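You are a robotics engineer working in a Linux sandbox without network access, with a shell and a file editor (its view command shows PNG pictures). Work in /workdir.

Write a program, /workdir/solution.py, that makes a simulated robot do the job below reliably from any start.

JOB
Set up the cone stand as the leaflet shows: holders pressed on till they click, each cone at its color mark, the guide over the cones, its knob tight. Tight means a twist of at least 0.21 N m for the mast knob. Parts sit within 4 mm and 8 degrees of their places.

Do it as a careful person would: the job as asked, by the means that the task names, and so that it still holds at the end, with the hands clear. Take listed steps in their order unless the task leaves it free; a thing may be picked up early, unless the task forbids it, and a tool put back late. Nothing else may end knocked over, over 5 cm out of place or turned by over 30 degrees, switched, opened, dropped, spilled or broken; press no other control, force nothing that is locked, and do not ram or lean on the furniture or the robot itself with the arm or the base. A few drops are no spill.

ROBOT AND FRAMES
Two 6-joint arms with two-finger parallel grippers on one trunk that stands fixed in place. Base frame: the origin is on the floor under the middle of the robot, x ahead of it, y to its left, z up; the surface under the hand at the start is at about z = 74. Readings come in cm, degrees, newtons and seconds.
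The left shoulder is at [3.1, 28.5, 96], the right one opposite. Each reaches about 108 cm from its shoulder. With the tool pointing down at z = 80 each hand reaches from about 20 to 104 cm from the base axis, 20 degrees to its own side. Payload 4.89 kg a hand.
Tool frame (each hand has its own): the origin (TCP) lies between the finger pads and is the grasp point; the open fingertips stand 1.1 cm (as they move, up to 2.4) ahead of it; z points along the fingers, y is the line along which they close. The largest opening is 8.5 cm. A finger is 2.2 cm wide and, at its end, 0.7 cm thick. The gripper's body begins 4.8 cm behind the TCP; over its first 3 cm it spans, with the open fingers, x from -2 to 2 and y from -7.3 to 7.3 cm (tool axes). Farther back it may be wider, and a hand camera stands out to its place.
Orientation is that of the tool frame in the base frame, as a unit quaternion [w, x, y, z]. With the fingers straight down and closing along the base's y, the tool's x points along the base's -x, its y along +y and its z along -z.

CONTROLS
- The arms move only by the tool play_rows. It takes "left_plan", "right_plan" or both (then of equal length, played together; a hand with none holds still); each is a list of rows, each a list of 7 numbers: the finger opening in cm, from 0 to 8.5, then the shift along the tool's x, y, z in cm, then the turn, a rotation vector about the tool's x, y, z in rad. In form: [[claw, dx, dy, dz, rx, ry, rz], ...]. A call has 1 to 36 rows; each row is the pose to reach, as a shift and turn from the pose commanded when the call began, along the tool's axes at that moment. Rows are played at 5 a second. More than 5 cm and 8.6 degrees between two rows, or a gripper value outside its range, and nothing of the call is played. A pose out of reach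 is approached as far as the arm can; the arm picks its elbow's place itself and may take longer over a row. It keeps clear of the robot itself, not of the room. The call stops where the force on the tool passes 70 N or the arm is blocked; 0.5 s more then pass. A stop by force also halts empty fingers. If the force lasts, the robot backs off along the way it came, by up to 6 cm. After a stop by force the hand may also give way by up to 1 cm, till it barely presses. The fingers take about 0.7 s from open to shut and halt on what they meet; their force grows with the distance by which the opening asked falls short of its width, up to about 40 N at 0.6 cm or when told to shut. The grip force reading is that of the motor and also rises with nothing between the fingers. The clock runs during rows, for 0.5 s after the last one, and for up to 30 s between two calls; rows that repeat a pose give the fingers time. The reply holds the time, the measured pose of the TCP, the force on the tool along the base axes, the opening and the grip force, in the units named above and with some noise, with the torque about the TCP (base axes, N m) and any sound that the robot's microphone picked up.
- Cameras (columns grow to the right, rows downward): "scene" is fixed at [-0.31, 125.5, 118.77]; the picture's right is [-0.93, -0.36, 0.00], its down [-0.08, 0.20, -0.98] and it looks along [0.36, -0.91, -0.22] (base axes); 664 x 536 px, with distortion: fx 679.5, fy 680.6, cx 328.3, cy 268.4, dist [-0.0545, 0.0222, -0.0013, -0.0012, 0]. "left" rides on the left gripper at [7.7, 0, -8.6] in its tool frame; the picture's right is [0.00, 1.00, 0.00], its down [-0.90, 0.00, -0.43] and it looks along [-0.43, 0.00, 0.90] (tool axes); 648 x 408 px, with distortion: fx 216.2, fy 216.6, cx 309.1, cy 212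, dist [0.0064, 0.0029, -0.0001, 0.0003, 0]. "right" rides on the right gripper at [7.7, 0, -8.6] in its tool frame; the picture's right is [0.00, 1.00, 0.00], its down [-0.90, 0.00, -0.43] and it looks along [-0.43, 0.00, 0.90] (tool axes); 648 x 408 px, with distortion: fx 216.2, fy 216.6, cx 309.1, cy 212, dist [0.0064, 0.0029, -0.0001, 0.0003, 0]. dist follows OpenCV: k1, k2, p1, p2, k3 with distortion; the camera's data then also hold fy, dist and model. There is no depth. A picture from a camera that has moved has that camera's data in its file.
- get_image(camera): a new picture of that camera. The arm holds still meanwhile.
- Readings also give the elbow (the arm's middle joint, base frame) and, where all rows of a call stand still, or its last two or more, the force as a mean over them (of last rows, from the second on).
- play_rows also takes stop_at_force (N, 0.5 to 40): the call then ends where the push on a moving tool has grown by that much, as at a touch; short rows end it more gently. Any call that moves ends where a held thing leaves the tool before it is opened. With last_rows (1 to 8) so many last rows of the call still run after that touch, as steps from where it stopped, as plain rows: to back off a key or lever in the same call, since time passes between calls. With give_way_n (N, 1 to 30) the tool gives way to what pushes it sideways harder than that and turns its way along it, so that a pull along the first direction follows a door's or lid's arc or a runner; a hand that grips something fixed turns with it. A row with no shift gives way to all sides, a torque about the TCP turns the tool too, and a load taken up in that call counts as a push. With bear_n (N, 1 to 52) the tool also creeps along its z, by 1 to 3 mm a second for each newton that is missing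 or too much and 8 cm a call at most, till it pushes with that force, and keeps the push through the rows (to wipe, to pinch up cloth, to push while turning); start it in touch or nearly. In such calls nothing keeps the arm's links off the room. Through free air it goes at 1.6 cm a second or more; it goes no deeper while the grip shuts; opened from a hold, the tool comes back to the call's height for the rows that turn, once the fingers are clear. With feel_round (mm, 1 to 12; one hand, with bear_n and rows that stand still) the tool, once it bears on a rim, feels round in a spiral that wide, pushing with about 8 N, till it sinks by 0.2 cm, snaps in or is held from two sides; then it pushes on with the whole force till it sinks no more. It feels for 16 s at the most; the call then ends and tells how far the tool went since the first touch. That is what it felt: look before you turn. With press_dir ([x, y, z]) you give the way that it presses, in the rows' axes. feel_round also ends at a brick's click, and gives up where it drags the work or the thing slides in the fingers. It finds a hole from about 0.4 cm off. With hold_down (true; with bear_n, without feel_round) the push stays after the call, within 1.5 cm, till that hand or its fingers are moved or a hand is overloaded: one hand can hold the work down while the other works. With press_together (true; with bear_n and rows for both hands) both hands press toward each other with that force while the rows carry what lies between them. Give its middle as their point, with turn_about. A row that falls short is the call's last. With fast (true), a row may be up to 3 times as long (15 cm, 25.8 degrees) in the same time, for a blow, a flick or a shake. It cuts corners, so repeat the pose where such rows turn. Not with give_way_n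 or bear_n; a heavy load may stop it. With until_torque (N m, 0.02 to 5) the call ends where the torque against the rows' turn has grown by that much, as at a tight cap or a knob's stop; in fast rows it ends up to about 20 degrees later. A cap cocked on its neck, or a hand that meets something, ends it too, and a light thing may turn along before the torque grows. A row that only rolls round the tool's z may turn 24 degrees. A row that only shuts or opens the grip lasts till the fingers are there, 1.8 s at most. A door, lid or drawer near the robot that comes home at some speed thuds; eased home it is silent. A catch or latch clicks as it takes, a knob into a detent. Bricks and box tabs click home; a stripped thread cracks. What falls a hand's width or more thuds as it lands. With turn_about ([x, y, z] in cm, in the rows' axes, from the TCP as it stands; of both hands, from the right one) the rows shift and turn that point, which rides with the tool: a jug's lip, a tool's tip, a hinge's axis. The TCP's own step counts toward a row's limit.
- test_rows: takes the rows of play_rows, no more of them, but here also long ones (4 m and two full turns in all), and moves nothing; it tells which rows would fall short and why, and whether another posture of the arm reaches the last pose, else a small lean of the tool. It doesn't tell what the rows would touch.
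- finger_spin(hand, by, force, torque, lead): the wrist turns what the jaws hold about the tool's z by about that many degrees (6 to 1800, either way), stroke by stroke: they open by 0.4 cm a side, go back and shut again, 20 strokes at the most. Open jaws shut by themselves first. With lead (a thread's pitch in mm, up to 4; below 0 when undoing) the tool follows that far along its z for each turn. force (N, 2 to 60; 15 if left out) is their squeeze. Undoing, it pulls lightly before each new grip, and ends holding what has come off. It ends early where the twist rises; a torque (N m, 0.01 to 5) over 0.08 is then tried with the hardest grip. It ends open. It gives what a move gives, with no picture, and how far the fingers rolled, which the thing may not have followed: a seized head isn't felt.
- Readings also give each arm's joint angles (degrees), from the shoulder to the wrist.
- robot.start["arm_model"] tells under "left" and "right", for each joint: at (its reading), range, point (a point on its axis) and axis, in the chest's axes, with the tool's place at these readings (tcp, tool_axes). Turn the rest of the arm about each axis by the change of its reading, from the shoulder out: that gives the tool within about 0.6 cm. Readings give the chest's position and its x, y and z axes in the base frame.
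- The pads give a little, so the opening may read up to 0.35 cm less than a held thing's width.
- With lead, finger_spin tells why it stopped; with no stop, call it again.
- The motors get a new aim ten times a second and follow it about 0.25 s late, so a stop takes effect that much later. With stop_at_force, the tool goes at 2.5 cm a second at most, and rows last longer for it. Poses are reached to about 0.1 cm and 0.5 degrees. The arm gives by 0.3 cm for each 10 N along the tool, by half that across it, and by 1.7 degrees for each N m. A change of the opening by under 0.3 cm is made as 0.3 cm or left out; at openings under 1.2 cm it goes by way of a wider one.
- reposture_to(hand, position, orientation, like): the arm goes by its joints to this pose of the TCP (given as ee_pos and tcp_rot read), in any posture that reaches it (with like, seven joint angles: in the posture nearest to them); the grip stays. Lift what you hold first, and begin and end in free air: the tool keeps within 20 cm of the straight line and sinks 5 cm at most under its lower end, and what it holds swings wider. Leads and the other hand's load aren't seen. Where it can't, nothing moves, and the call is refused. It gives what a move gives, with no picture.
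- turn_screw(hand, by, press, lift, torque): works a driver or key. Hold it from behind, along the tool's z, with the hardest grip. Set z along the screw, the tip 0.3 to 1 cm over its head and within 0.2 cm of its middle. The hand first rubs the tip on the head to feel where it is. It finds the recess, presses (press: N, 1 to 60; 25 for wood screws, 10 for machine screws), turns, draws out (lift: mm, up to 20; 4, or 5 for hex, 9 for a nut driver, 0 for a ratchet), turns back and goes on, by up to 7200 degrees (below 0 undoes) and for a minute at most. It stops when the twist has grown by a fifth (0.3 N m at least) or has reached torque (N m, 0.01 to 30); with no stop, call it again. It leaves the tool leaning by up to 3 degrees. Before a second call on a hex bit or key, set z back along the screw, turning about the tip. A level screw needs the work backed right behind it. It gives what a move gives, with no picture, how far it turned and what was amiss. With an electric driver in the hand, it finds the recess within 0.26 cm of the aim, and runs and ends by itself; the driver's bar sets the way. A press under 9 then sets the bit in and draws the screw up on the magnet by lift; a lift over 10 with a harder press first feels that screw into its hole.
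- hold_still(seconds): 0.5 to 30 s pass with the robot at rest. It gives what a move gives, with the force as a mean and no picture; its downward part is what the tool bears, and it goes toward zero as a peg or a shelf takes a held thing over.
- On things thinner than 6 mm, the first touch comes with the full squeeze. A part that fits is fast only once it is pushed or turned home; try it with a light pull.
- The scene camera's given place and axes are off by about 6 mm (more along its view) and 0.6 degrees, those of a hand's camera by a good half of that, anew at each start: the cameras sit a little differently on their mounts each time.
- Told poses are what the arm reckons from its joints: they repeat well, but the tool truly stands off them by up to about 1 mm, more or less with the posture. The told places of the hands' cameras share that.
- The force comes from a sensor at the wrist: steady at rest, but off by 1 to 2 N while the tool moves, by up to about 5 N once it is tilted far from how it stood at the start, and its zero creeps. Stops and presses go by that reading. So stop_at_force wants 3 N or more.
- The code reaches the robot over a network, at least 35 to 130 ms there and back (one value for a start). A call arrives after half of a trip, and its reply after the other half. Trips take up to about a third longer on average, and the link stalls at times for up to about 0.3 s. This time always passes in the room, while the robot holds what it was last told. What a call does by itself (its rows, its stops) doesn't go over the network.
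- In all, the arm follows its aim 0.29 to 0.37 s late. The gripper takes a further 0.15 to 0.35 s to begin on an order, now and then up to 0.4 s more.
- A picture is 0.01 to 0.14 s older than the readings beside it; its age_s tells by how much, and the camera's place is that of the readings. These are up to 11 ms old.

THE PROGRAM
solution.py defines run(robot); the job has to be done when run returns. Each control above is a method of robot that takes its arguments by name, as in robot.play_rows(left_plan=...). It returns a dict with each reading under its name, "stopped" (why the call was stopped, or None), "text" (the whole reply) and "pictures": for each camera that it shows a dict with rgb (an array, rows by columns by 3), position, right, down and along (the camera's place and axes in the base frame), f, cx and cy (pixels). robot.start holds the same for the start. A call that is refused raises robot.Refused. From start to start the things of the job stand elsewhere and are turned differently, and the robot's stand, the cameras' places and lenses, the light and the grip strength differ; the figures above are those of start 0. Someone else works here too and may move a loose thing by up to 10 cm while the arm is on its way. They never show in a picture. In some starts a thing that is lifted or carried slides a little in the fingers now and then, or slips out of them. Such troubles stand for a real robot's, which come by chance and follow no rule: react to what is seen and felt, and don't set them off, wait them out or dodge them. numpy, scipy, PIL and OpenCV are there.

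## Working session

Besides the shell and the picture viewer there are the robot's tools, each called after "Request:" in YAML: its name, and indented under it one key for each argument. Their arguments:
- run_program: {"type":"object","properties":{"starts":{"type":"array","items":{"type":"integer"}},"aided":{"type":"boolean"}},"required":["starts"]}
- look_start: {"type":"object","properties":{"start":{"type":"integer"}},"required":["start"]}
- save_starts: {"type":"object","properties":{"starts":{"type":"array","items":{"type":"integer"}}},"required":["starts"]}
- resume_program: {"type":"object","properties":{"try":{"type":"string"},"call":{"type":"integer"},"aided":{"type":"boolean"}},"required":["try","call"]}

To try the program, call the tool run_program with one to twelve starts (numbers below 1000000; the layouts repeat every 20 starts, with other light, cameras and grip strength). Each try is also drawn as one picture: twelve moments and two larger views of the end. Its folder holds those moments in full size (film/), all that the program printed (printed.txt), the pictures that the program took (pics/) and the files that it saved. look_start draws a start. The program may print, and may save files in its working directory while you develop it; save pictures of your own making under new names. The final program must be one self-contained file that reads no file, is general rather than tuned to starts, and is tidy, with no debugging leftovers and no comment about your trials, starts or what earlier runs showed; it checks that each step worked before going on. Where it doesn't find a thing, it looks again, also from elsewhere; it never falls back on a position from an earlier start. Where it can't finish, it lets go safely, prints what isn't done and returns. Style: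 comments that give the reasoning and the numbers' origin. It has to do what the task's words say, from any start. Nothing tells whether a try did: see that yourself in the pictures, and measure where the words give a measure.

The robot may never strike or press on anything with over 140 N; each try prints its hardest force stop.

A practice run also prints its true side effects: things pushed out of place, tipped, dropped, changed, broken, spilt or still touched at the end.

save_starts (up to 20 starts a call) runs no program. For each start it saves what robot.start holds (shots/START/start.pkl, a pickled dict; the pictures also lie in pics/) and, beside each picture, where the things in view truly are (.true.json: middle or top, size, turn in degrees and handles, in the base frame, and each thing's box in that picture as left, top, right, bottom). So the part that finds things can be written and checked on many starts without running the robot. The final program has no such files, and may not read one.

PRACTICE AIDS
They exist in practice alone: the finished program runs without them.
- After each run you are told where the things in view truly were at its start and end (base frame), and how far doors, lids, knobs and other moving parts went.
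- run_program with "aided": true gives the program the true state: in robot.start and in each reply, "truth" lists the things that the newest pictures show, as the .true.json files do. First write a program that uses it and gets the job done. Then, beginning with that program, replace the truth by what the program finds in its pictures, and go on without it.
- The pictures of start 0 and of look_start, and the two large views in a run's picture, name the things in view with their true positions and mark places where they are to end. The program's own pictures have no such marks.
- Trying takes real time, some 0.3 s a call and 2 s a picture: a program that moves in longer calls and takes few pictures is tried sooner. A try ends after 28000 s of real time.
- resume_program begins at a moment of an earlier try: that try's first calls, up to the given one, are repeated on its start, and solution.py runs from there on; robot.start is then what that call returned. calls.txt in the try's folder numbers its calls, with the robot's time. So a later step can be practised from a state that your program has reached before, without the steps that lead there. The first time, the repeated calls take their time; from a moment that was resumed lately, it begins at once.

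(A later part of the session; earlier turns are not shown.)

View /tmp/m_scene_0.png

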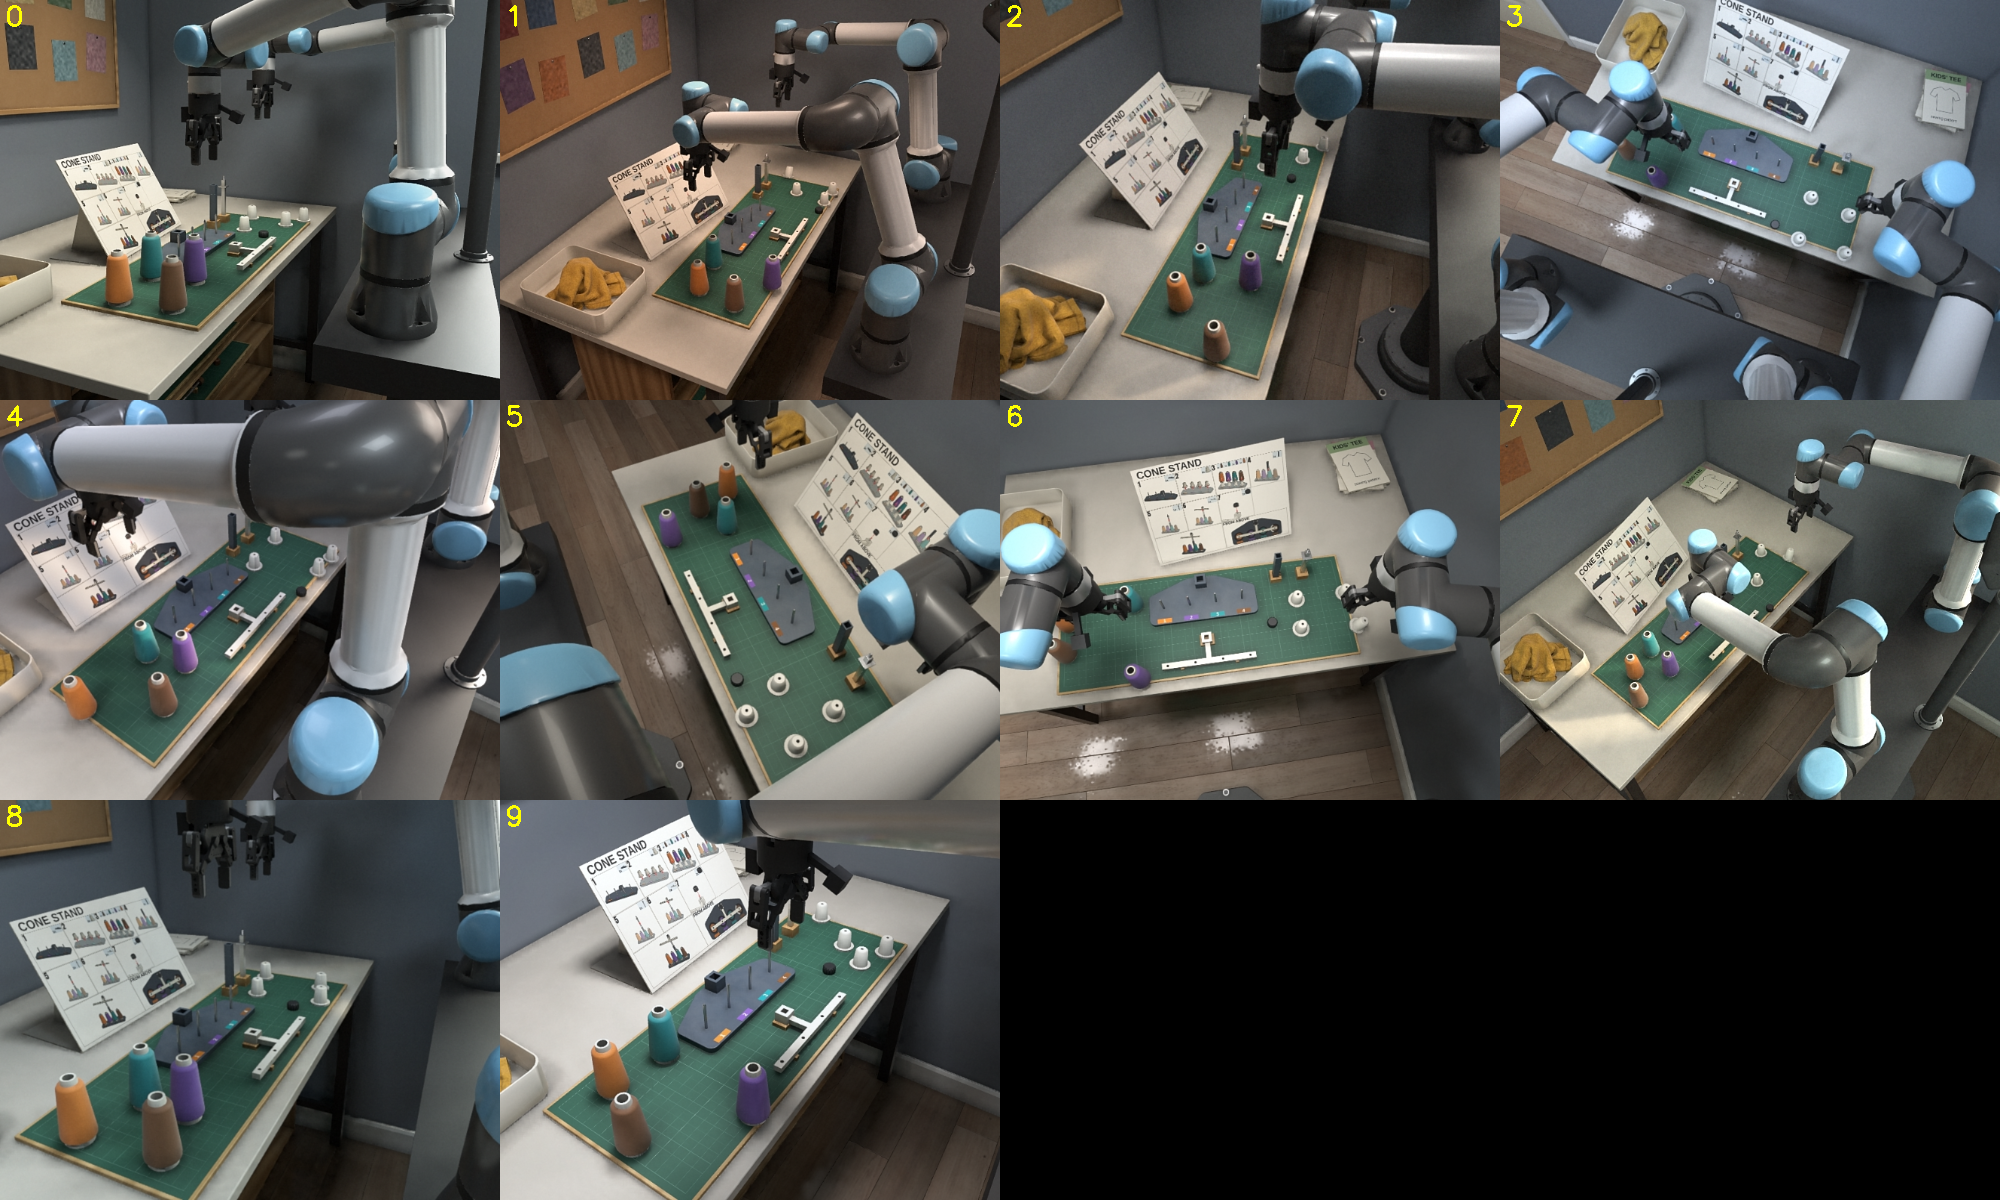

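View /tmp/m_left_0.png

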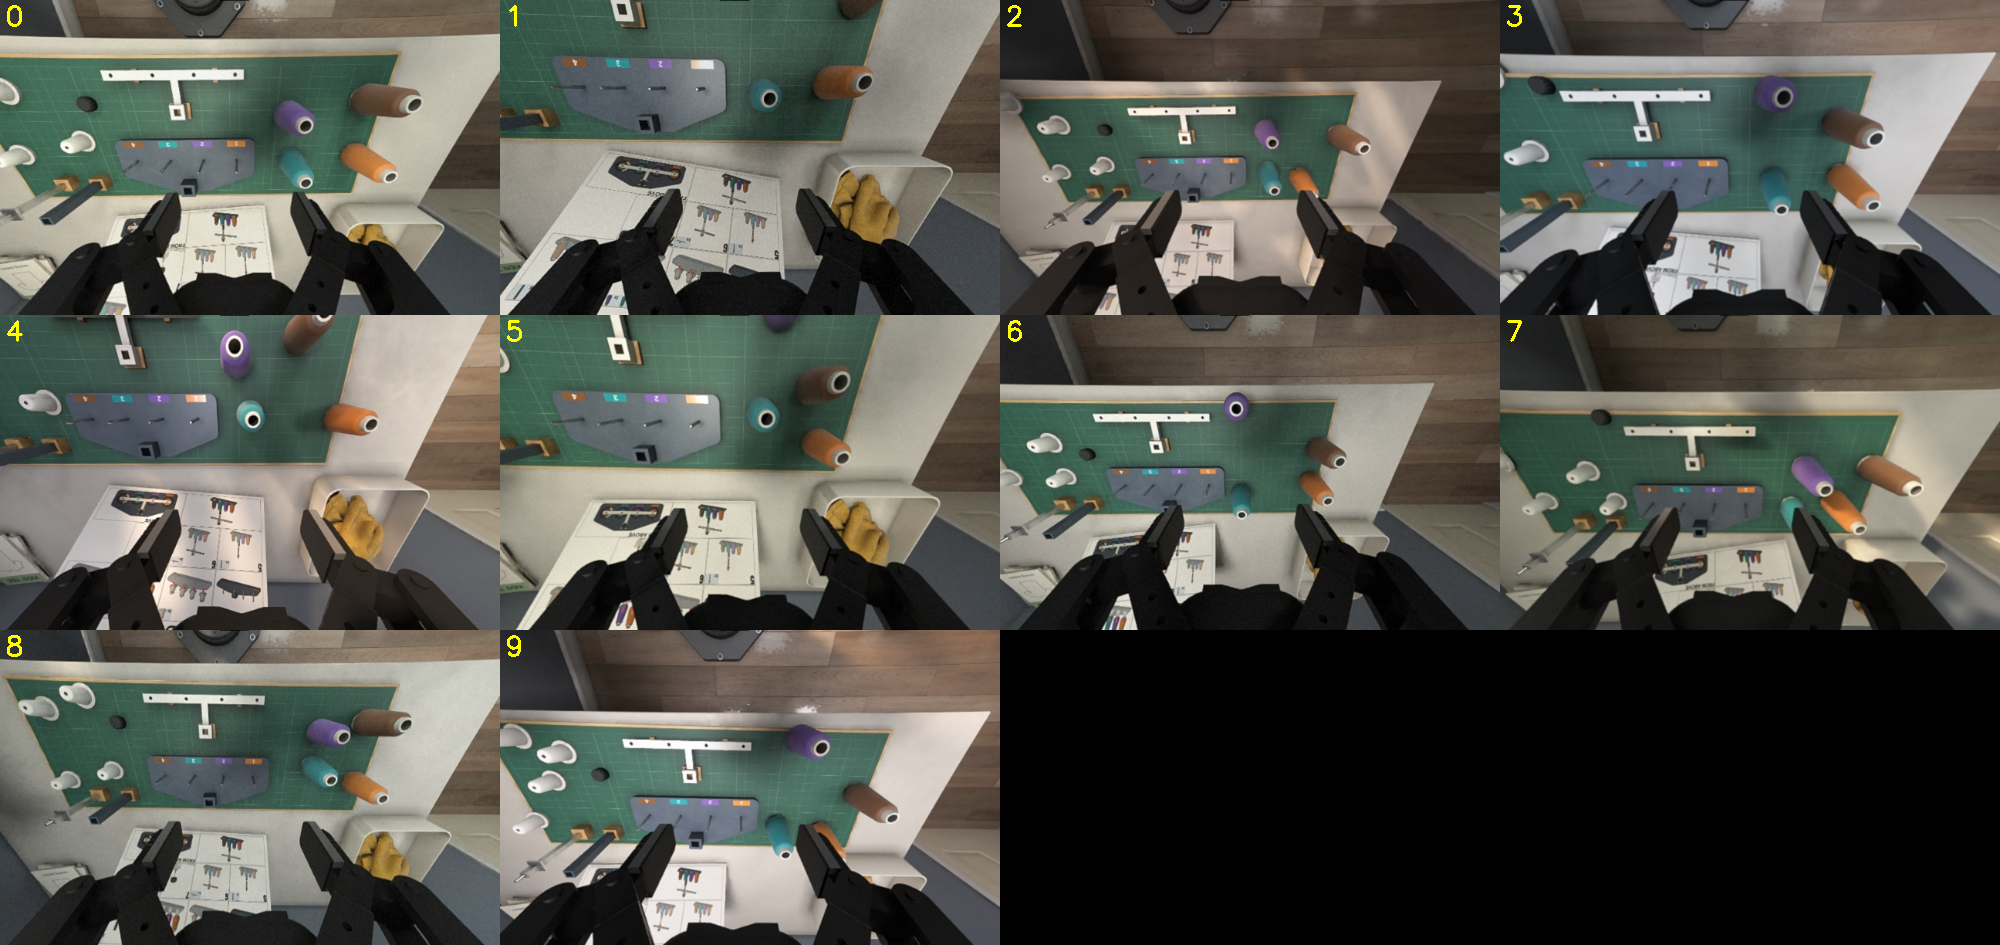

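```bash
cd /workdir; cat > lst2.py <<'E'
import json,pickle,sys,numpy as np
for s in range(20):
    th={}
    for c in ['scene','left','right']:
        for t in json.load(open(f'shots/{s}/pics/000_{c}.true.json'))['things']:
            th[(t['name'],tuple(t['centre']))]=t
    b=[t for t in th.values() if t['name']=='cone stand board'][0]
    o=np.array(b['centre'][:2])
    out=[]
    for k in sorted(th):
        t=th[k]
        if 'board' in t['name']: continue
        r=np.array(t['centre'][:2])-o
        out.append(f"{t['name'].split()[-1]}({r[0]:.1f},{r[1]:.1f}"+(f",T{t['tilt']}" if t['tilt'] else '')+(f",Y{t['yaw']:.0f}" if t['name'].split()[-1] in('base','mast','rod','guide') and abs(t['yaw']-b['yaw'])>1 else '')+")")
    print(s,o,' '.join(out))
E
python3 lst2.py
```

```text
0 [56.   6.6] holder(-13.2,-41.5) holder(-9.5,-33.4) holder(0.5,-22.6) holder(3.7,-37.5) base(6.6,0.1) leaflet(30.6,-1.1) mast(10.7,-21.9) knob(-7.3,-18.5) rod(10.8,-29.9) cone(-8.2,36.9) cone(-5.3,21.9) cone(3.7,38.2) cone(4.8,23.7) guide(-9.0,0.0)
1 [56.3  1.9] holder(-14.9,-36.9) holder(-14.3,-28.3) holder(-2.2,-30.9) holder(5.6,-43.0,T20) base(6.6,-0.1) leaflet(31.4,5.8) mast(10.4,-22.1) knob(-14.4,-21.6) rod(10.3,-30.1) cone(-14.7,23.8) cone(-8.5,36.6) cone(3.9,34.9) cone(5.9,22.2) guide(-9.0,0.1)
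2 [66.4 12.9] holder(-13.8,-41.6) holder(-8.7,-32.4) holder(2.3,-24.6) holder(4.8,-37.9) base(6.5,0.1) mast(10.8,-21.8) knob(-7.6,-21.1) rod(10.9,-29.8) cone(-7.7,20.2) cone(-6.5,38.9) cone(3.8,21.7) cone(5.8,30.8) guide(-9.0,-0.2)
3 [61.3 -2.5] holder(-15.8,-25.2) holder(-15.2,-40.2) holder(-3.0,-37.9) holder(-1.6,-24.8) base(6.5,0.1) mast(10.6,-21.9) knob(-14.0,-16.6) rod(10.7,-29.9) cone(-13.0,23.4) cone(-7.6,36.6) cone(3.9,40.3) cone(4.8,25.1) guide(-9.0,0.0)
4 [51.2 10.2] holder(-15.4,-36.5) holder(-15.0,-28.5) holder(1.7,-20.1) holder(3.5,-34.9) base(6.5,0.1) leaflet(33.2,5.1) mast(10.6,-21.9) knob(-15.6,-17.4) rod(10.7,-29.9) cone(-9.1,30.8) cone(-5.5,19.5) cone(3.9,22.4) cone(4.6,41.2) guide(-9.0,0.0)
5 [56.2 12.8] holder(-14.6,-26.6) holder(-8.3,-36.6) holder(-5.4,-23.4) holder(2.4,-33.8) base(6.6,-0.2) leaflet(34.1,2.1) mast(10.1,-22.2) knob(-13.0,-18.4) rod(10.0,-30.2) cone(-11.6,25.4) cone(-0.9,31.9) cone(3.4,22.9) cone(9.1,34.9) guide(-9.0,0.1)
6 [71.5 -4. ] holder(-7.8,-43.4,T17) holder(-6.5,-26.6) holder(2.5,-27.0) holder(2.7,-41.2) base(6.6,0.0) mast(10.5,-22.0) knob(-3.7,-18.8) rod(10.5,-30.0) cone(-14.7,18.9) cone(-5.1,38.9) cone(3.9,38.6) cone(7.4,19.9) guide(-9.0,0.0)
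7 [72.  11.3] holder(-5.5,-43.1,T18) holder(-3.4,-24.7) holder(4.6,-37.8) holder(4.7,-20.8) base(6.5,0.0) mast(10.4,-22.0) knob(-15.0,-17.4) rod(10.3,-30.0) cone(-4.5,24.1) cone(-4.5,38.8) cone(3.9,32.4) cone(6.0,22.7) guide(-9.0,0.1)
8 [56.8  3.7] holder(-13.0,-26.3) holder(-10.4,-35.3) holder(3.7,-25.1) holder(6.3,-37.2) base(6.6,0.0) mast(10.2,-22.1) knob(-7.8,-20.3) rod(10.1,-30.1) cone(-7.8,36.4) cone(-5.8,26.3) cone(2.4,26.1) cone(6.5,37.9) guide(-9.0,0.2)
9 [65.9 -1.5] holder(-13.5,-34.5) holder(-10.5,-26.8) holder(-3.9,-31.9) holder(6.9,-41.0) base(6.6,-0.1) mast(10.1,-22.2) knob(-5.6,-20.6) rod(10.0,-30.2) cone(-13.6,22.9) cone(-1.3,38.2) cone(7.7,20.2) cone(9.6,31.7) guide(-9.0,0.2)
10 [71.1 -0.1] holder(-13.0,-26.2) holder(-9.3,-37.4) holder(2.5,-29.8) holder(5.7,-40.9) base(6.6,0.0) mast(10.7,-21.9) knob(-4.3,-21.4) rod(10.8,-29.9) cone(-10.1,21.1) cone(-8.3,35.8) cone(0.0,25.1) cone(3.6,34.4) guide(-9.0,-0.1)
11 [66.4  5.3] holder(-14.4,-20.2) holder(-14.3,-33.7) holder(-5.0,-25.2) holder(-2.2,-40.8) base(6.5,0.1) mast(10.7,-21.9) knob(-7.4,-18.6) rod(10.7,-29.9) cone(-8.9,21.0) cone(-5.3,33.0) cone(4.7,24.2) cone(4.9,40.9) guide(-9.0,-0.1)
12 [56.5 11. ] holder(-13.4,-30.8) holder(-8.0,-41.5) holder(2.3,-24.3) holder(5.7,-39.0) base(6.5,0.0) leaflet(33.3,-9.2) mast(10.5,-22.0) knob(-12.7,-17.5) rod(10.5,-30.0) cone(-6.7,22.5) cone(-4.3,40.6) cone(5.1,21.8) cone(7.3,32.6) guide(-9.0,0.0)
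13 [66.2  9.6] holder(-13.6,-23.8) holder(-11.8,-37.2) holder(-1.3,-22.2) holder(3.5,-39.6) base(6.5,0.0) mast(10.6,-21.9) knob(-7.4,-18.6) rod(10.6,-29.9) cone(-9.3,26.8) cone(-6.5,36.7) cone(2.8,23.0) cone(4.0,35.8) guide(-9.0,-0.1)
14 [56.3 -6.5] holder(-14.3,-26.9) holder(-13.0,-38.1) holder(-2.8,-28.9) holder(6.4,-37.4) base(6.5,0.1) leaflet(29.9,-5.4) mast(10.6,-21.9) knob(-14.5,-19.9) rod(10.6,-29.9) cone(-12.7,28.2) cone(-1.9,32.1) cone(2.9,23.0) cone(7.5,34.1) guide(-9.0,0.0)
15 [71.5  6. ] holder(-12.3,-40.8) holder(-5.1,-26.8) holder(3.7,-27.6) holder(4.1,-37.5) base(6.5,0.0) mast(10.5,-22.0) knob(-2.1,-19.0) rod(10.5,-30.0) cone(-10.8,24.4) cone(-6.4,40.9) cone(1.4,22.1) cone(6.1,40.5) guide(-9.0,0.0)
16 [71.5  6. ] holder(-17.5,-29.1,T17) holder(-10.1,-37.6) holder(-1.7,-38.1) holder(1.4,-22.6) base(5.6,-2.6,Y-87) mast(10.5,-22.0) knob(-9.0,-17.8) rod(10.5,-30.0) cone(-6.0,23.3) cone(-5.3,41.4) cone(-0.7,32.1) cone(8.9,21.1) guide(-9.0,0.0)
17 [61.8 11. ] holder(-14.4,-41.2) holder(-12.9,-26.3) holder(0.8,-23.8) holder(2.6,-40.5) base(6.6,0.0) mast(10.7,-22.0) knob(-7.4,-18.6) rod(10.7,-30.0) cone(-10.9,23.7) cone(-7.5,37.0) cone(7.8,26.9) cone(8.6,37.8) guide(-9.0,-0.1)
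18 [71.5 11. ] holder(-14.3,-38.2) holder(-8.5,-30.0) holder(-1.8,-38.9) holder(2.2,-24.5) base(6.6,0.0) mast(10.5,-22.0) knob(-16.7,-19.1,T33) rod(10.5,-30.0) cone(-14.6,28.7) cone(-5.0,35.0) cone(-2.8,21.0) cone(7.4,36.2) guide(-9.0,0.0)
19 [71.1 -0.4] holder(-13.1,-25.4) holder(-6.0,-41.1) holder(-0.5,-27.0) holder(7.0,-37.2) base(6.5,0.0) mast(10.5,-22.0) knob(-2.1,-20.4) rod(10.5,-30.0) cone(-9.2,18.2) cone(-2.3,30.0) cone(5.7,20.8) cone(5.8,40.1) guide(-9.0,0.0)
```

View /tmp/m_scene_1.png

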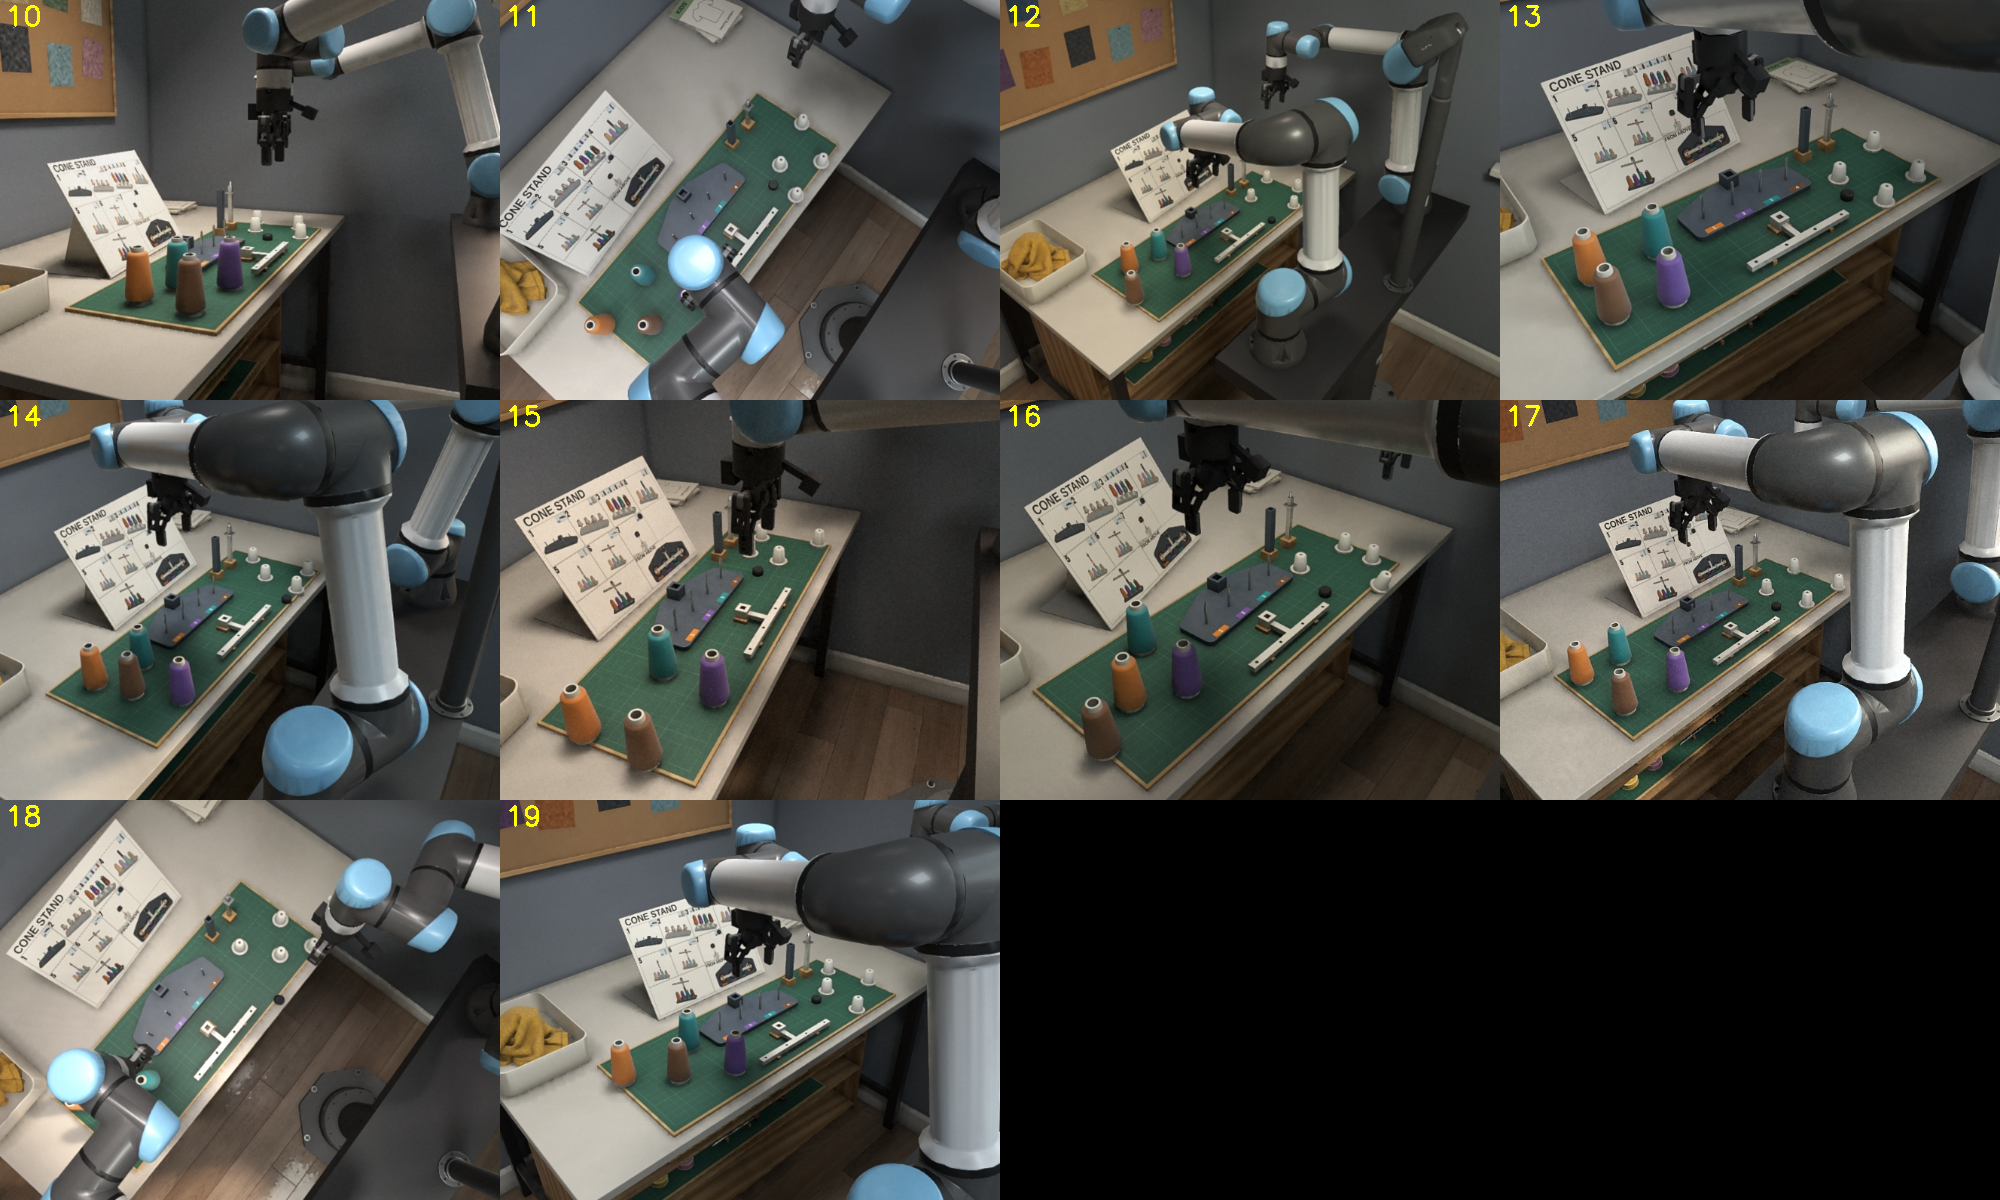

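```bash
mkdir -p /workdir/dev; cd /workdir/dev; cat > xlib.py <<'E'
import numpy as np, cv2, pickle
from scipy.spatial.transform import Rotation as Rot
DOWN = np.array([[-1.,0,0],[0,1,0],[0,0,-1]])
def rz(d): return Rot.from_euler('z',d,degrees=True).as_matrix()
def ry(d): return Rot.from_euler('y',d,degrees=True).as_matrix()
def rx(d): return Rot.from_euler('x',d,degrees=True).as_matrix()
CAM_P=np.array([7.7,0,-8.6]); CAM_A=np.array([-0.4305,0,0.9025])
class Arm:
    def __init__(s,robot,side):
        s.robot=robot; s.side=side; s.take(robot.start); s.claw=min(8.5,s.width); s.sync()
    def take(s,r):
        s.r=r; q=r[s.side+'_tcp_rot']
        s.p=np.array(r[s.side+'_ee_pos'],float); s.R=Rot.from_quat([q[1],q[2],q[3],q[0]]).as_matrix()
        s.width=r[s.side+'_width']; s.f=np.array(r[s.side+'_force']); s.tq=np.array(r[s.side+'_ft_torque'])
    def sync(s): s.cp=s.p.copy(); s.cR=s.R.copy()
    def play(s,rows,**kw):
        r=s.robot.play_rows(**{s.side+'_plan':[list(map(float,x)) for x in rows]},**kw); s.take(r); return r
    def go(s,p=None,R=None,claw=None,step=4.,deg=8.,hold=0,verbose=False,**kw):
        p=s.cp if p is None else np.array(p,float); R=s.cR if R is None else R
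        if claw is not None: s.claw=claw
        d=s.cR.T@(p-s.cp); w=Rot.from_matrix(s.cR.T@R).as_rotvec()
        n=max(1,int(np.ceil(max(np.linalg.norm(d)/step,np.degrees(np.linalg.norm(w))/deg))))
        if n+hold>36:
            s.go(s.cp+(p-s.cp)/2,s.cR@Rot.from_rotvec(w/2).as_matrix(),claw,step,deg,0,**kw)
            return s.go(p,R,claw,step,deg,hold,**kw)
        rows=[[s.claw,*(d*k/n),*(w*k/n)] for k in range(1,n+1)]; rows+=[rows[-1]]*hold
        r=s.play(rows,**kw)
        if r['stopped'] or 'bear_n' in kw: s.sync()
        else: s.cp=p.copy(); s.cR=R.copy()
        if verbose or r['stopped']: print(r['text'])
        return r
    def cam_at(s,target,R,dist):
        return np.array(target)-R@CAM_A*dist-R@CAM_P
    def pic(s):
        return s.robot.get_image(camera=s.side)
E
cat > e1.py <<'E'
def run(robot):
    L=Arm(robot,'left'); Rr=Arm(robot,'right')
    print([ (t['name'],t['centre']) for t in robot.start.get('truth',[])] if isinstance(robot.start.get('truth'),list) else robot.start.get('truth'))
    R=rz(5)@ry(-35)@DOWN
    c=np.array([84.5,5.5,87.5]); up=rz(5)@np.array([0.5,0,0.866]); lf=rz(5)@np.array([0,1,0])
    r=L.go(L.cam_at(c+up*8,R,26),R,verbose=True); print(r.keys(), r['pictures'].keys() if 'pictures' in r else None)
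    r=L.pic(); print(r['text'])
    for u,v in [(10,12),(10,0),(10,-12),(2,-12),(2,0),(2,12)]:
        L.go(L.cam_at(c+up*(u+2)+lf*v,R,17),R); L.pic()
E
cat xlib.py e1.py > ../solution.py
```

```text
(no output)
```

Request:
run_program:
  starts: [0]
  aided: true

```text
start 0: the program ran to its end; ended at 12 s after 14 calls; force stops 0; side effects: none; picture: runs/003_start0/film.png
truly, at the start (base frame, cm): cone stand base middle [62.6, 6.7, 78.7], turned -90.0 degrees; thread cone middle [59.7, 44.8, 80.6], turned 145.0 degrees; thread cone middle [50.7, 28.5, 80.6], turned 177.0 degrees; thread cone middle [60.8, 30.3, 80.6], turned 144.0 degrees; thread cone middle [47.8, 43.5, 80.6], turned 114.0 degrees; lower mast middle [66.7, -15.3, 81.9], turned -90.0 degrees; mast rod middle [66.8, -23.3, 82.7], turned -90.0 degrees; thread guide middle [47.0, 6.6, 77.0], turned -90.0 degrees; cone holder middle [46.5, -26.8, 77.1], turned 90.0 degrees; cone holder middle [42.8, -34.9, 77.1], turned 17.0 degrees; cone holder middle [56.5, -16.0, 77.1], turned 45.0 degrees; cone holder middle [59.7, -30.9, 77.1], turned 136.0 degrees; mast knob middle [48.7, -11.9, 75.8], turned 90.0 degrees; cone stand board middle [56.0, 6.6, 75.6], turned -90.0 degrees; cone stand leaflet middle [86.6, 5.5, 87.3], turned -85.0 degrees
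truly, at the end (base frame, cm): cone stand base middle [62.6, 6.7, 78.7], turned -90.0 degrees; thread cone middle [59.7, 44.8, 80.6], turned 145.0 degrees; thread cone middle [50.7, 28.5, 80.6], turned 177.0 degrees; thread cone middle [60.8, 30.3, 80.6], turned 144.0 degrees; thread cone middle [47.8, 43.5, 80.6], turned 114.0 degrees; lower mast middle [66.7, -15.3, 81.9], turned -90.0 degrees; mast rod middle [66.8, -23.3, 82.7], turned -90.0 degrees; thread guide middle [47.0, 6.6, 77.0], turned -90.0 degrees; cone holder middle [46.5, -26.8, 77.1], turned 90.0 degrees; cone holder middle [42.8, -34.9, 77.1], turned 17.0 degrees; cone holder middle [56.5, -16.0, 77.1], turned 45.0 degrees; cone holder middle [59.7, -30.9, 77.1], turned 136.0 degrees; mast knob middle [48.7, -11.9, 75.8], turned 90.0 degrees; cone stand leaflet middle [86.6, 5.5, 87.3], turned -85.0 degrees; cone stand board middle [56.0, 6.6, 75.6], turned -90.0 degrees; yellow t-shirt middle [90.9, 56.5, 77.6], its own corners (two of the hem, then the upper outer ends) [[90.4, 64.4, 74.5], [91.3, 57.2, 74.5], [81.1, 51.6, 74.5], [98.6, 62.0, 74.5]], the middle of its top edge [88.6, 48.1, 74.9], 21% lying open
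[('cone stand base', [62.6, 6.7, 78.7]), ('thread cone', [59.7, 44.8, 80.6]), ('thread cone', [50.7, 28.5, 80.6]), ('thread cone', [60.8, 30.3, 80.6]), ('thread cone', [47.8, 43.5, 80.6]), ('lower mast', [66.7, -15.3, 81.9]), ('mast rod', [66.8, -23.3, 82.7]), ('thread guide', [47.0, 6.6, 77.0]), ('cone holder', [46.5, -26.8, 77.1]), ('cone holder', [42.8, -34.9, 77.1]), ('cone holder', [56.5, -16.0, 77.1]), ('cone holder', [59.7, -30.9, 77.1]), ('mast knob', [48.7, -11.9, 75.8]), ('cone stand board', [56.0, 6.6, 75.6]), ('cone stand leaflet', [86.6, 5.5, 87.3])]
time_s: 2.2
left_ee_pos: [77.05, 4.86, 104.62]
left_tcp_rot: [0.299, -0.042, 0.953, 0.015]
left_force: [-1.5, -0.4, -0.6]
left_ft_torque: [0.01, -0.23, 0.09]
left_width: 8.52
left_finger_force: 0.1
left_joint angles: [22.6, 31.4, 0.0, 77.9, 140.8, 105.5, 23.3]
left_elbow: [26.2, 32.78, 132.29]
right_ee_pos: [58.88, -37.77, 109.31]
right_tcp_rot: [0.001, 0.0, 1.0, -0.002]
right_force: [0.1, -0.4, 0.0]
right_ft_torque: [0.05, 0.03, -0.01]
right_width: 8.52
right_finger_force: 0.1
right_joint angles: [-10.0, 3.3, 0.0, 94.0, 97.3, 90.2, -10.0]
right_elbow: [8.5, -41.7, 138.41]
left joints allow a turn about the tool's z of: [190.0, -150.0]
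chest position: [0.02, -0.02, 96.02]
chest axes: [[1.0, -0.0001, 0.0], [0.0001, 1.0, 0.0001], [0.0, -0.0001, 1.0]]
dict_keys(['stopped', 'text', 'time_s', 'left_ee_pos', 'left_tcp_rot', 'left_force', 'left_ft_torque', 'left_width', 'left_finger_force', 'left_joint angles', 'left_elbow', 'right_ee_pos', 'right_tcp_rot', 'right_force', 'right_ft_torque', 'right_width', 'right_finger_force', 'right_joint angles', 'right_elbow', "left joints allow a turn about the tool's z of", 'chest position', 'chest axes', 'truth', 'pictures']) dict_keys([])
taken
```

```bash
cd /workdir; ls runs/003_start0 runs/003_start0/pics; cat runs/003_start0/calls.txt | head -5; cat > dev/sheet.py <<'E'
import cv2,sys,numpy as np
# usage: sheet.py out cols scale rot180 crop(x0,y0,x1,y1|-) files...
out,cols,sc,rot,crop=sys.argv[1],int(sys.argv[2]),float(sys.argv[3]),int(sys.argv[4]),sys.argv[5]
ims=[]
for f in sys.argv[6:]:
    im=cv2.imread(f)
    if crop!='-':
        x0,y0,x1,y1=map(int,crop.split(',')); im=im[y0:y1,x0:x1]
    if rot: im=im[::-1,::-1]
    im=cv2.resize(im,None,fx=sc,fy=sc,interpolation=cv2.INTER_CUBIC)
    cv2.putText(im,f.split('/')[-1][:-4],(3,14),0,0.5,(0,255,255),1)
    ims.append(im)
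h=max(i.shape[0] for i in ims); w=max(i.shape[1] for i in ims)
ims=[cv2.copyMakeBorder(i,0,h-i.shape[0],0,w-i.shape[1],0) for i in ims]
while len(ims)%cols: ims.append(ims[0]*0)
cv2.imwrite(out,np.vstack([np.hstack(ims[i:i+cols]) for i in range(0,len(ims),cols)]))
E
python3 dev/sheet.py /tmp/a.png 2 1.5 1 - $(ls runs/003_start0/pics/*left.png | tail -6)
```

```text
runs/003_start0:
calls.txt
film
film.png
pics
printed.txt
solution.py

runs/003_start0/pics:
000_left.json
000_left.png
000_right.json
000_right.png
000_scene.json
000_scene.png
002_left.json
002_left.png
004_left.json
004_left.png
007_left.json
007_left.png
009_left.json
009_left.png
011_left.json
011_left.png
013_left.json
013_left.png
016_left.json
016_left.png
1 2.2 s play_rows
2 2.3 s get_image
3 3.9 s play_rows
4 4.0 s get_image
5 5.5 s play_rows
```

View /tmp/a.png

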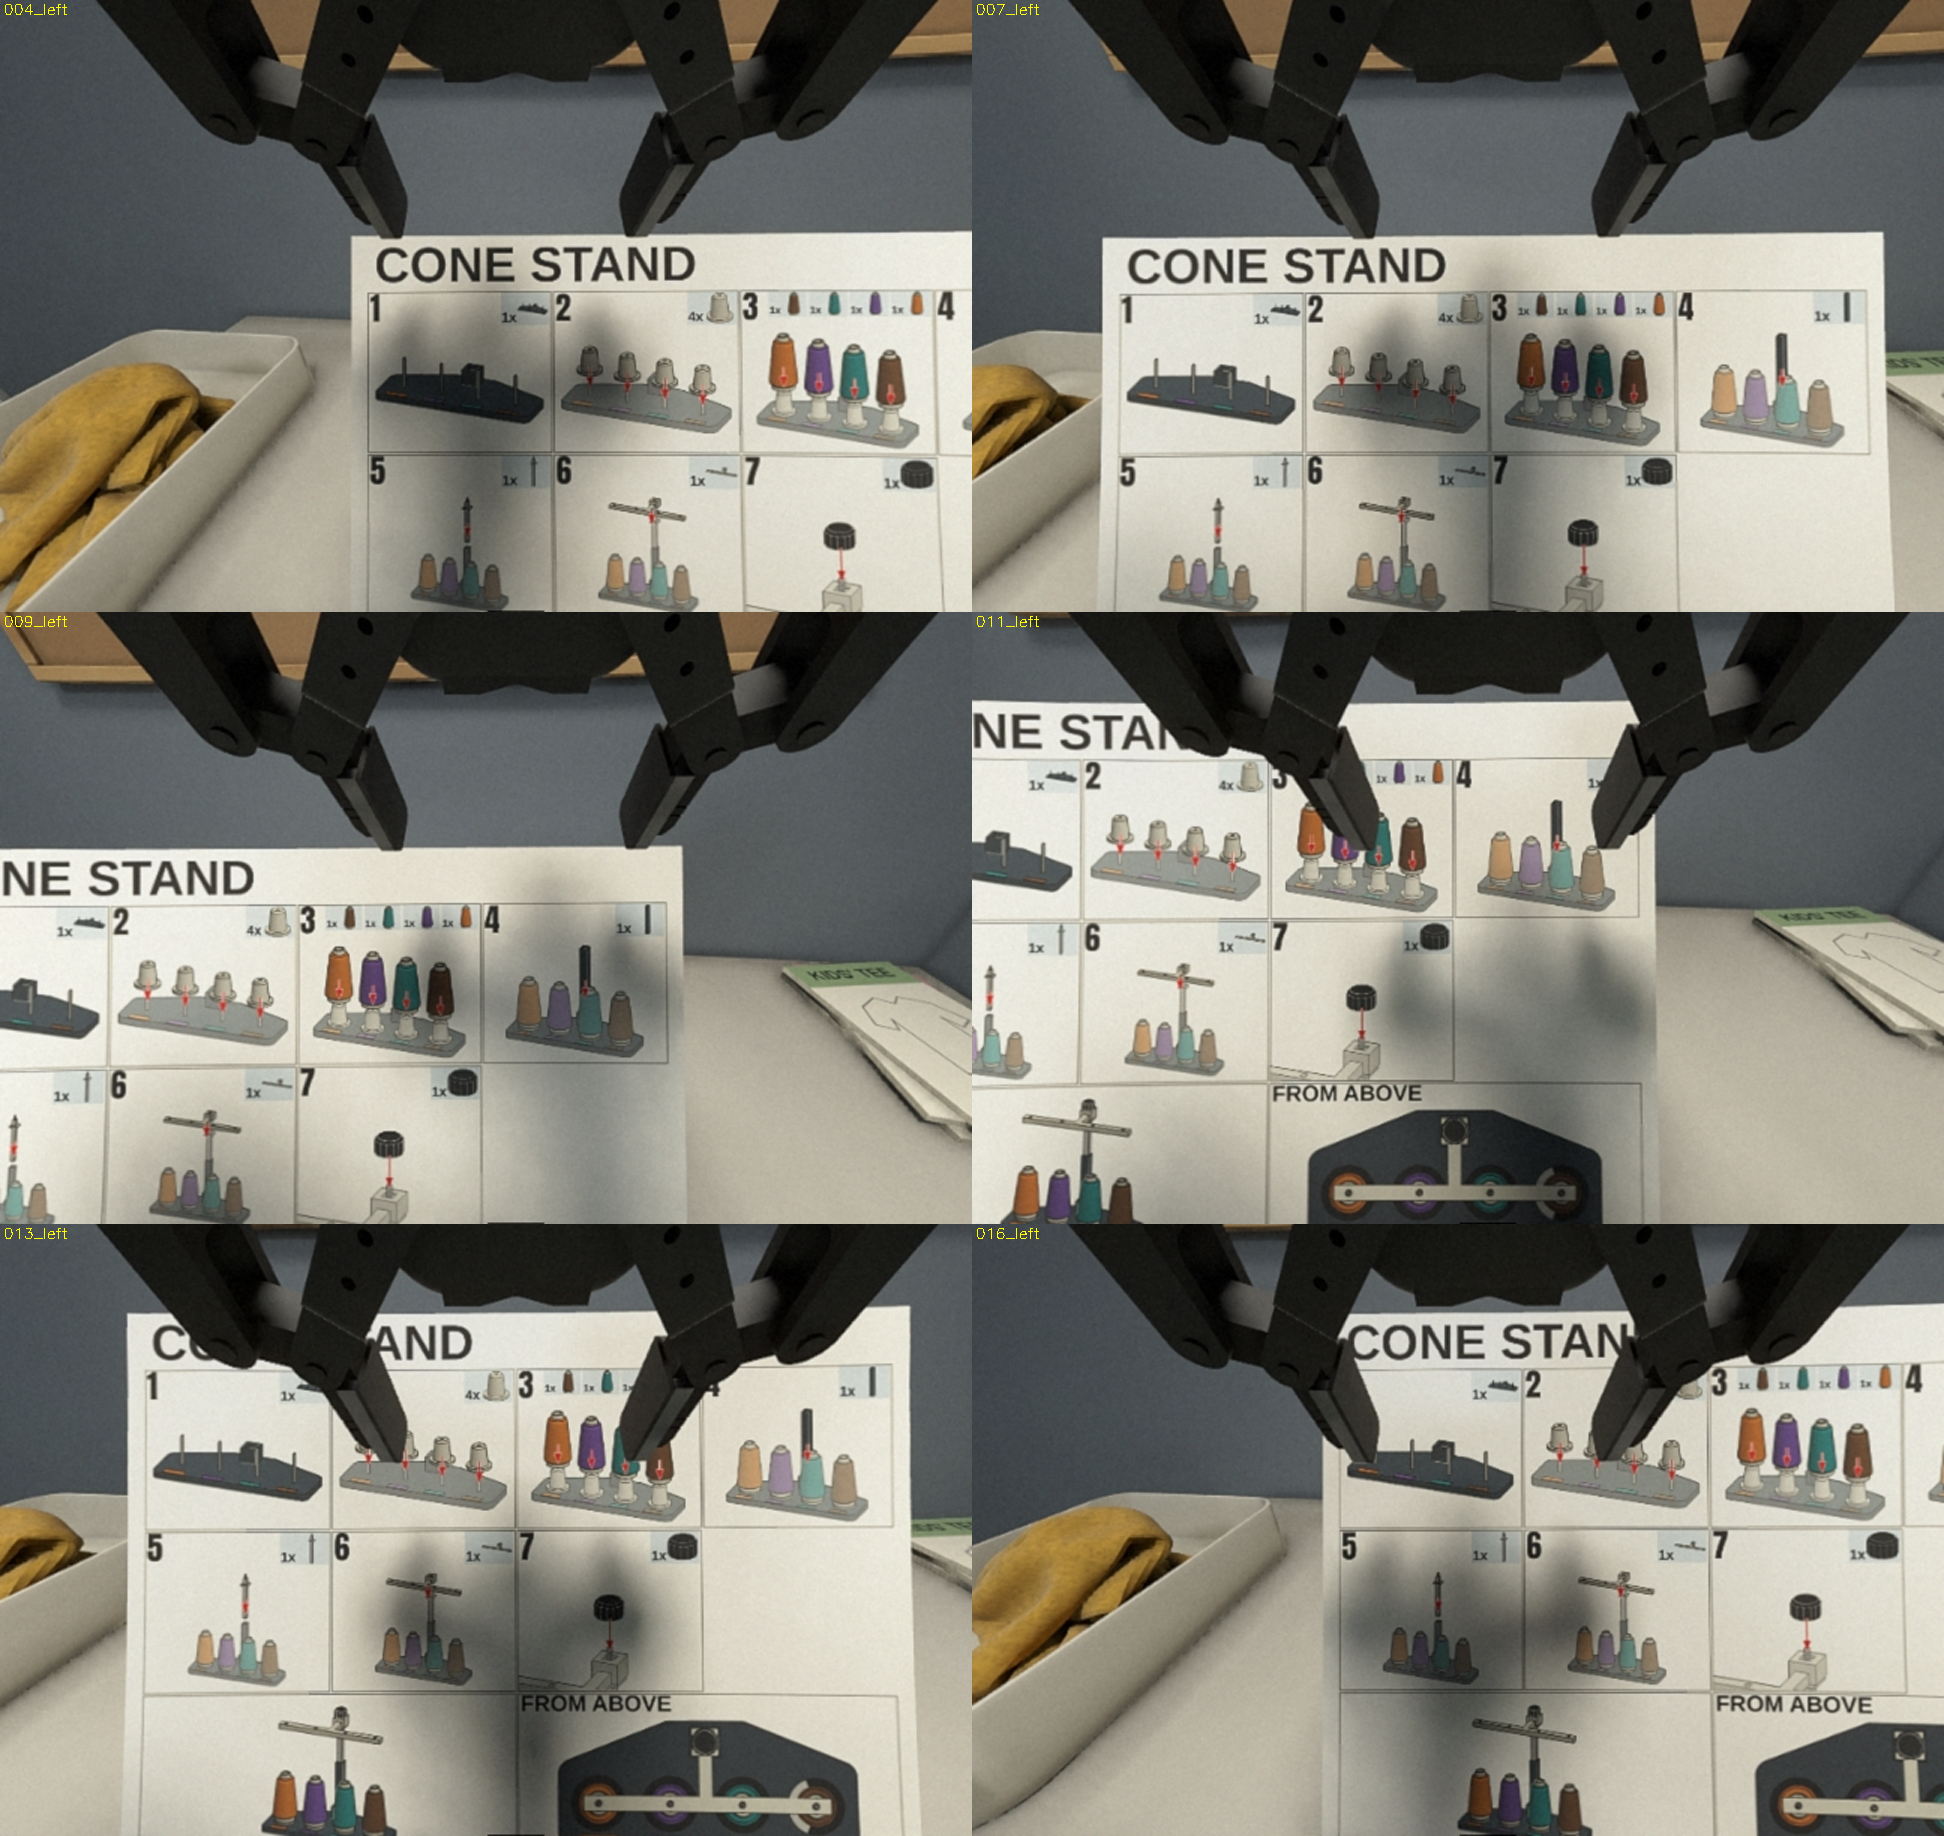

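```bash
cd /workdir/dev; cat > e2.py <<'E'
def run(robot):
    L=Arm(robot,'left'); A=Arm(robot,'right')
    def shot(a,name):
        r=a.pic(); pickle.dump(r['pictures'][a.side],open(name+'.pkl','wb')); print(name,a.p,r['time_s'])
    # straight over cone, base
    V=ry(25.5)@DOWN
    L.go([55,25,100],DOWN)
    L.go(L.cam_at([50.7,28.5,86.3],DOWN,14),DOWN); shot(L,'cone_a')
    L.go([60,12,100],DOWN)
    L.go(L.cam_at([62,10,76],DOWN,21),DOWN); shot(L,'base_a')
    L.go(L.cam_at([67,6.7,81],DOWN,16),DOWN); shot(L,'base_b')
    L.go([50,6.6,90],DOWN)
    L.go(L.cam_at([48,6.6,77],DOWN,15),DOWN); shot(L,'guide_a')
    S=ry(-45)@DOWN
    L.go([45,6.6,90],S)
    L.go([48,6.6,86],S); shot(L,'guide_side')
    L.go([45,28,95],S);L.go([43,28,90],S); shot(L,'cone_side')
    L.go([50,30,105],DOWN)
    A.go([58,-20,100],DOWN)
    A.go(A.cam_at([66.7,-19,89],DOWN,16),DOWN); shot(A,'masts_a')
    A.go(A.cam_at([66.7,-23.3,90],V,14),V); shot(A,'masts_b')
    A.go(A.cam_at([66.7,-15.3,90],V,14),V); shot(A,'masts_c')
    A.go([55,-16,98],DOWN)
    A.go(A.cam_at([56.5,-16,79],DOWN,15),DOWN); shot(A,'holder_a')
    A.go([48,-12,88],DOWN)
    A.go(A.cam_at([48.7,-11.9,76.5],DOWN,14),DOWN); shot(A,'knob_a')
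    A.go([52,-20,95],S)
    A.go([60,-19.3,92],S); shot(A,'masts_side')
    A.go([60,-23.3,97],S); shot(A,'masts_side2')
    A.go([52,-20,95],S)
    A.go([46,-15,86],S); shot(A,'holder_side')
    A.go([50,-20,100],DOWN)
E
cat xlib.py e2.py > ../solution.py
```

```text
(no output)
```

Request:
run_program:
  starts: [0]

```text
start 0: the program crashed; ended at 3 s after 3 calls; force stops 0; side effects: none; picture: runs/004_start0/film.png
truly, at the start (base frame, cm): cone stand base middle [62.6, 6.7, 78.7], turned -90.0 degrees; thread cone middle [59.7, 44.8, 80.6], turned 145.0 degrees; thread cone middle [50.7, 28.5, 80.6], turned 177.0 degrees; thread cone middle [60.8, 30.3, 80.6], turned 144.0 degrees; thread cone middle [47.8, 43.5, 80.6], turned 114.0 degrees; lower mast middle [66.7, -15.3, 81.9], turned -90.0 degrees; mast rod middle [66.8, -23.3, 82.7], turned -90.0 degrees; thread guide middle [47.0, 6.6, 77.0], turned -90.0 degrees; cone holder middle [46.5, -26.8, 77.1], turned 90.0 degrees; cone holder middle [42.8, -34.9, 77.1], turned 17.0 degrees; cone holder middle [56.5, -16.0, 77.1], turned 45.0 degrees; cone holder middle [59.7, -30.9, 77.1], turned 136.0 degrees; mast knob middle [48.7, -11.9, 75.8], turned 90.0 degrees; cone stand board middle [56.0, 6.6, 75.6], turned -90.0 degrees; cone stand leaflet middle [86.6, 5.5, 87.3], turned -85.0 degrees
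truly, at the end (base frame, cm): cone stand base middle [62.6, 6.7, 78.7], turned -90.0 degrees; thread cone middle [59.7, 44.8, 80.6], turned 145.0 degrees; thread cone middle [50.7, 28.5, 80.6], turned 177.0 degrees; thread cone middle [60.8, 30.3, 80.6], turned 144.0 degrees; thread cone middle [47.8, 43.5, 80.6], turned 114.0 degrees; lower mast middle [66.7, -15.3, 81.9], turned -90.0 degrees; mast rod middle [66.8, -23.3, 82.7], turned -90.0 degrees; thread guide middle [47.0, 6.6, 77.0], turned -90.0 degrees; cone holder middle [46.5, -26.8, 77.1], turned 90.0 degrees; cone holder middle [42.8, -34.9, 77.1], turned 17.0 degrees; cone holder middle [56.5, -16.0, 77.1], turned 45.0 degrees; cone holder middle [59.7, -30.9, 77.1], turned 136.0 degrees; mast knob middle [48.7, -11.9, 75.8], turned 90.0 degrees; cone stand board middle [56.0, 6.6, 75.6], turned -90.0 degrees; cone stand leaflet middle [86.6, 5.5, 87.3], turned -85.0 degrees
Traceback (most recent call last):
  File "solution.py", line 43, in run
    L.go(L.cam_at([50.7,28.5,86.3],DOWN,14),DOWN); shot(L,'cone_a')
                                                   ~~~~^^^^^^^^^^^^
  File "solution.py", line 39, in shot
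    r=a.pic(); pickle.dump(r['pictures'][a.side],open(name+'.pkl','wb')); print(name,a.p,r['time_s'])
                                                                                         ~^^^^^^^^^^
KeyError: 'time_s'
```

```bash
cd /workdir/dev; sed -i "s/print(name,a.p,r\['time_s'\])/print(name,a.p,list(r))/" e2.py; cat xlib.py e2.py > ../solution.py
```

```text
(no output)
```

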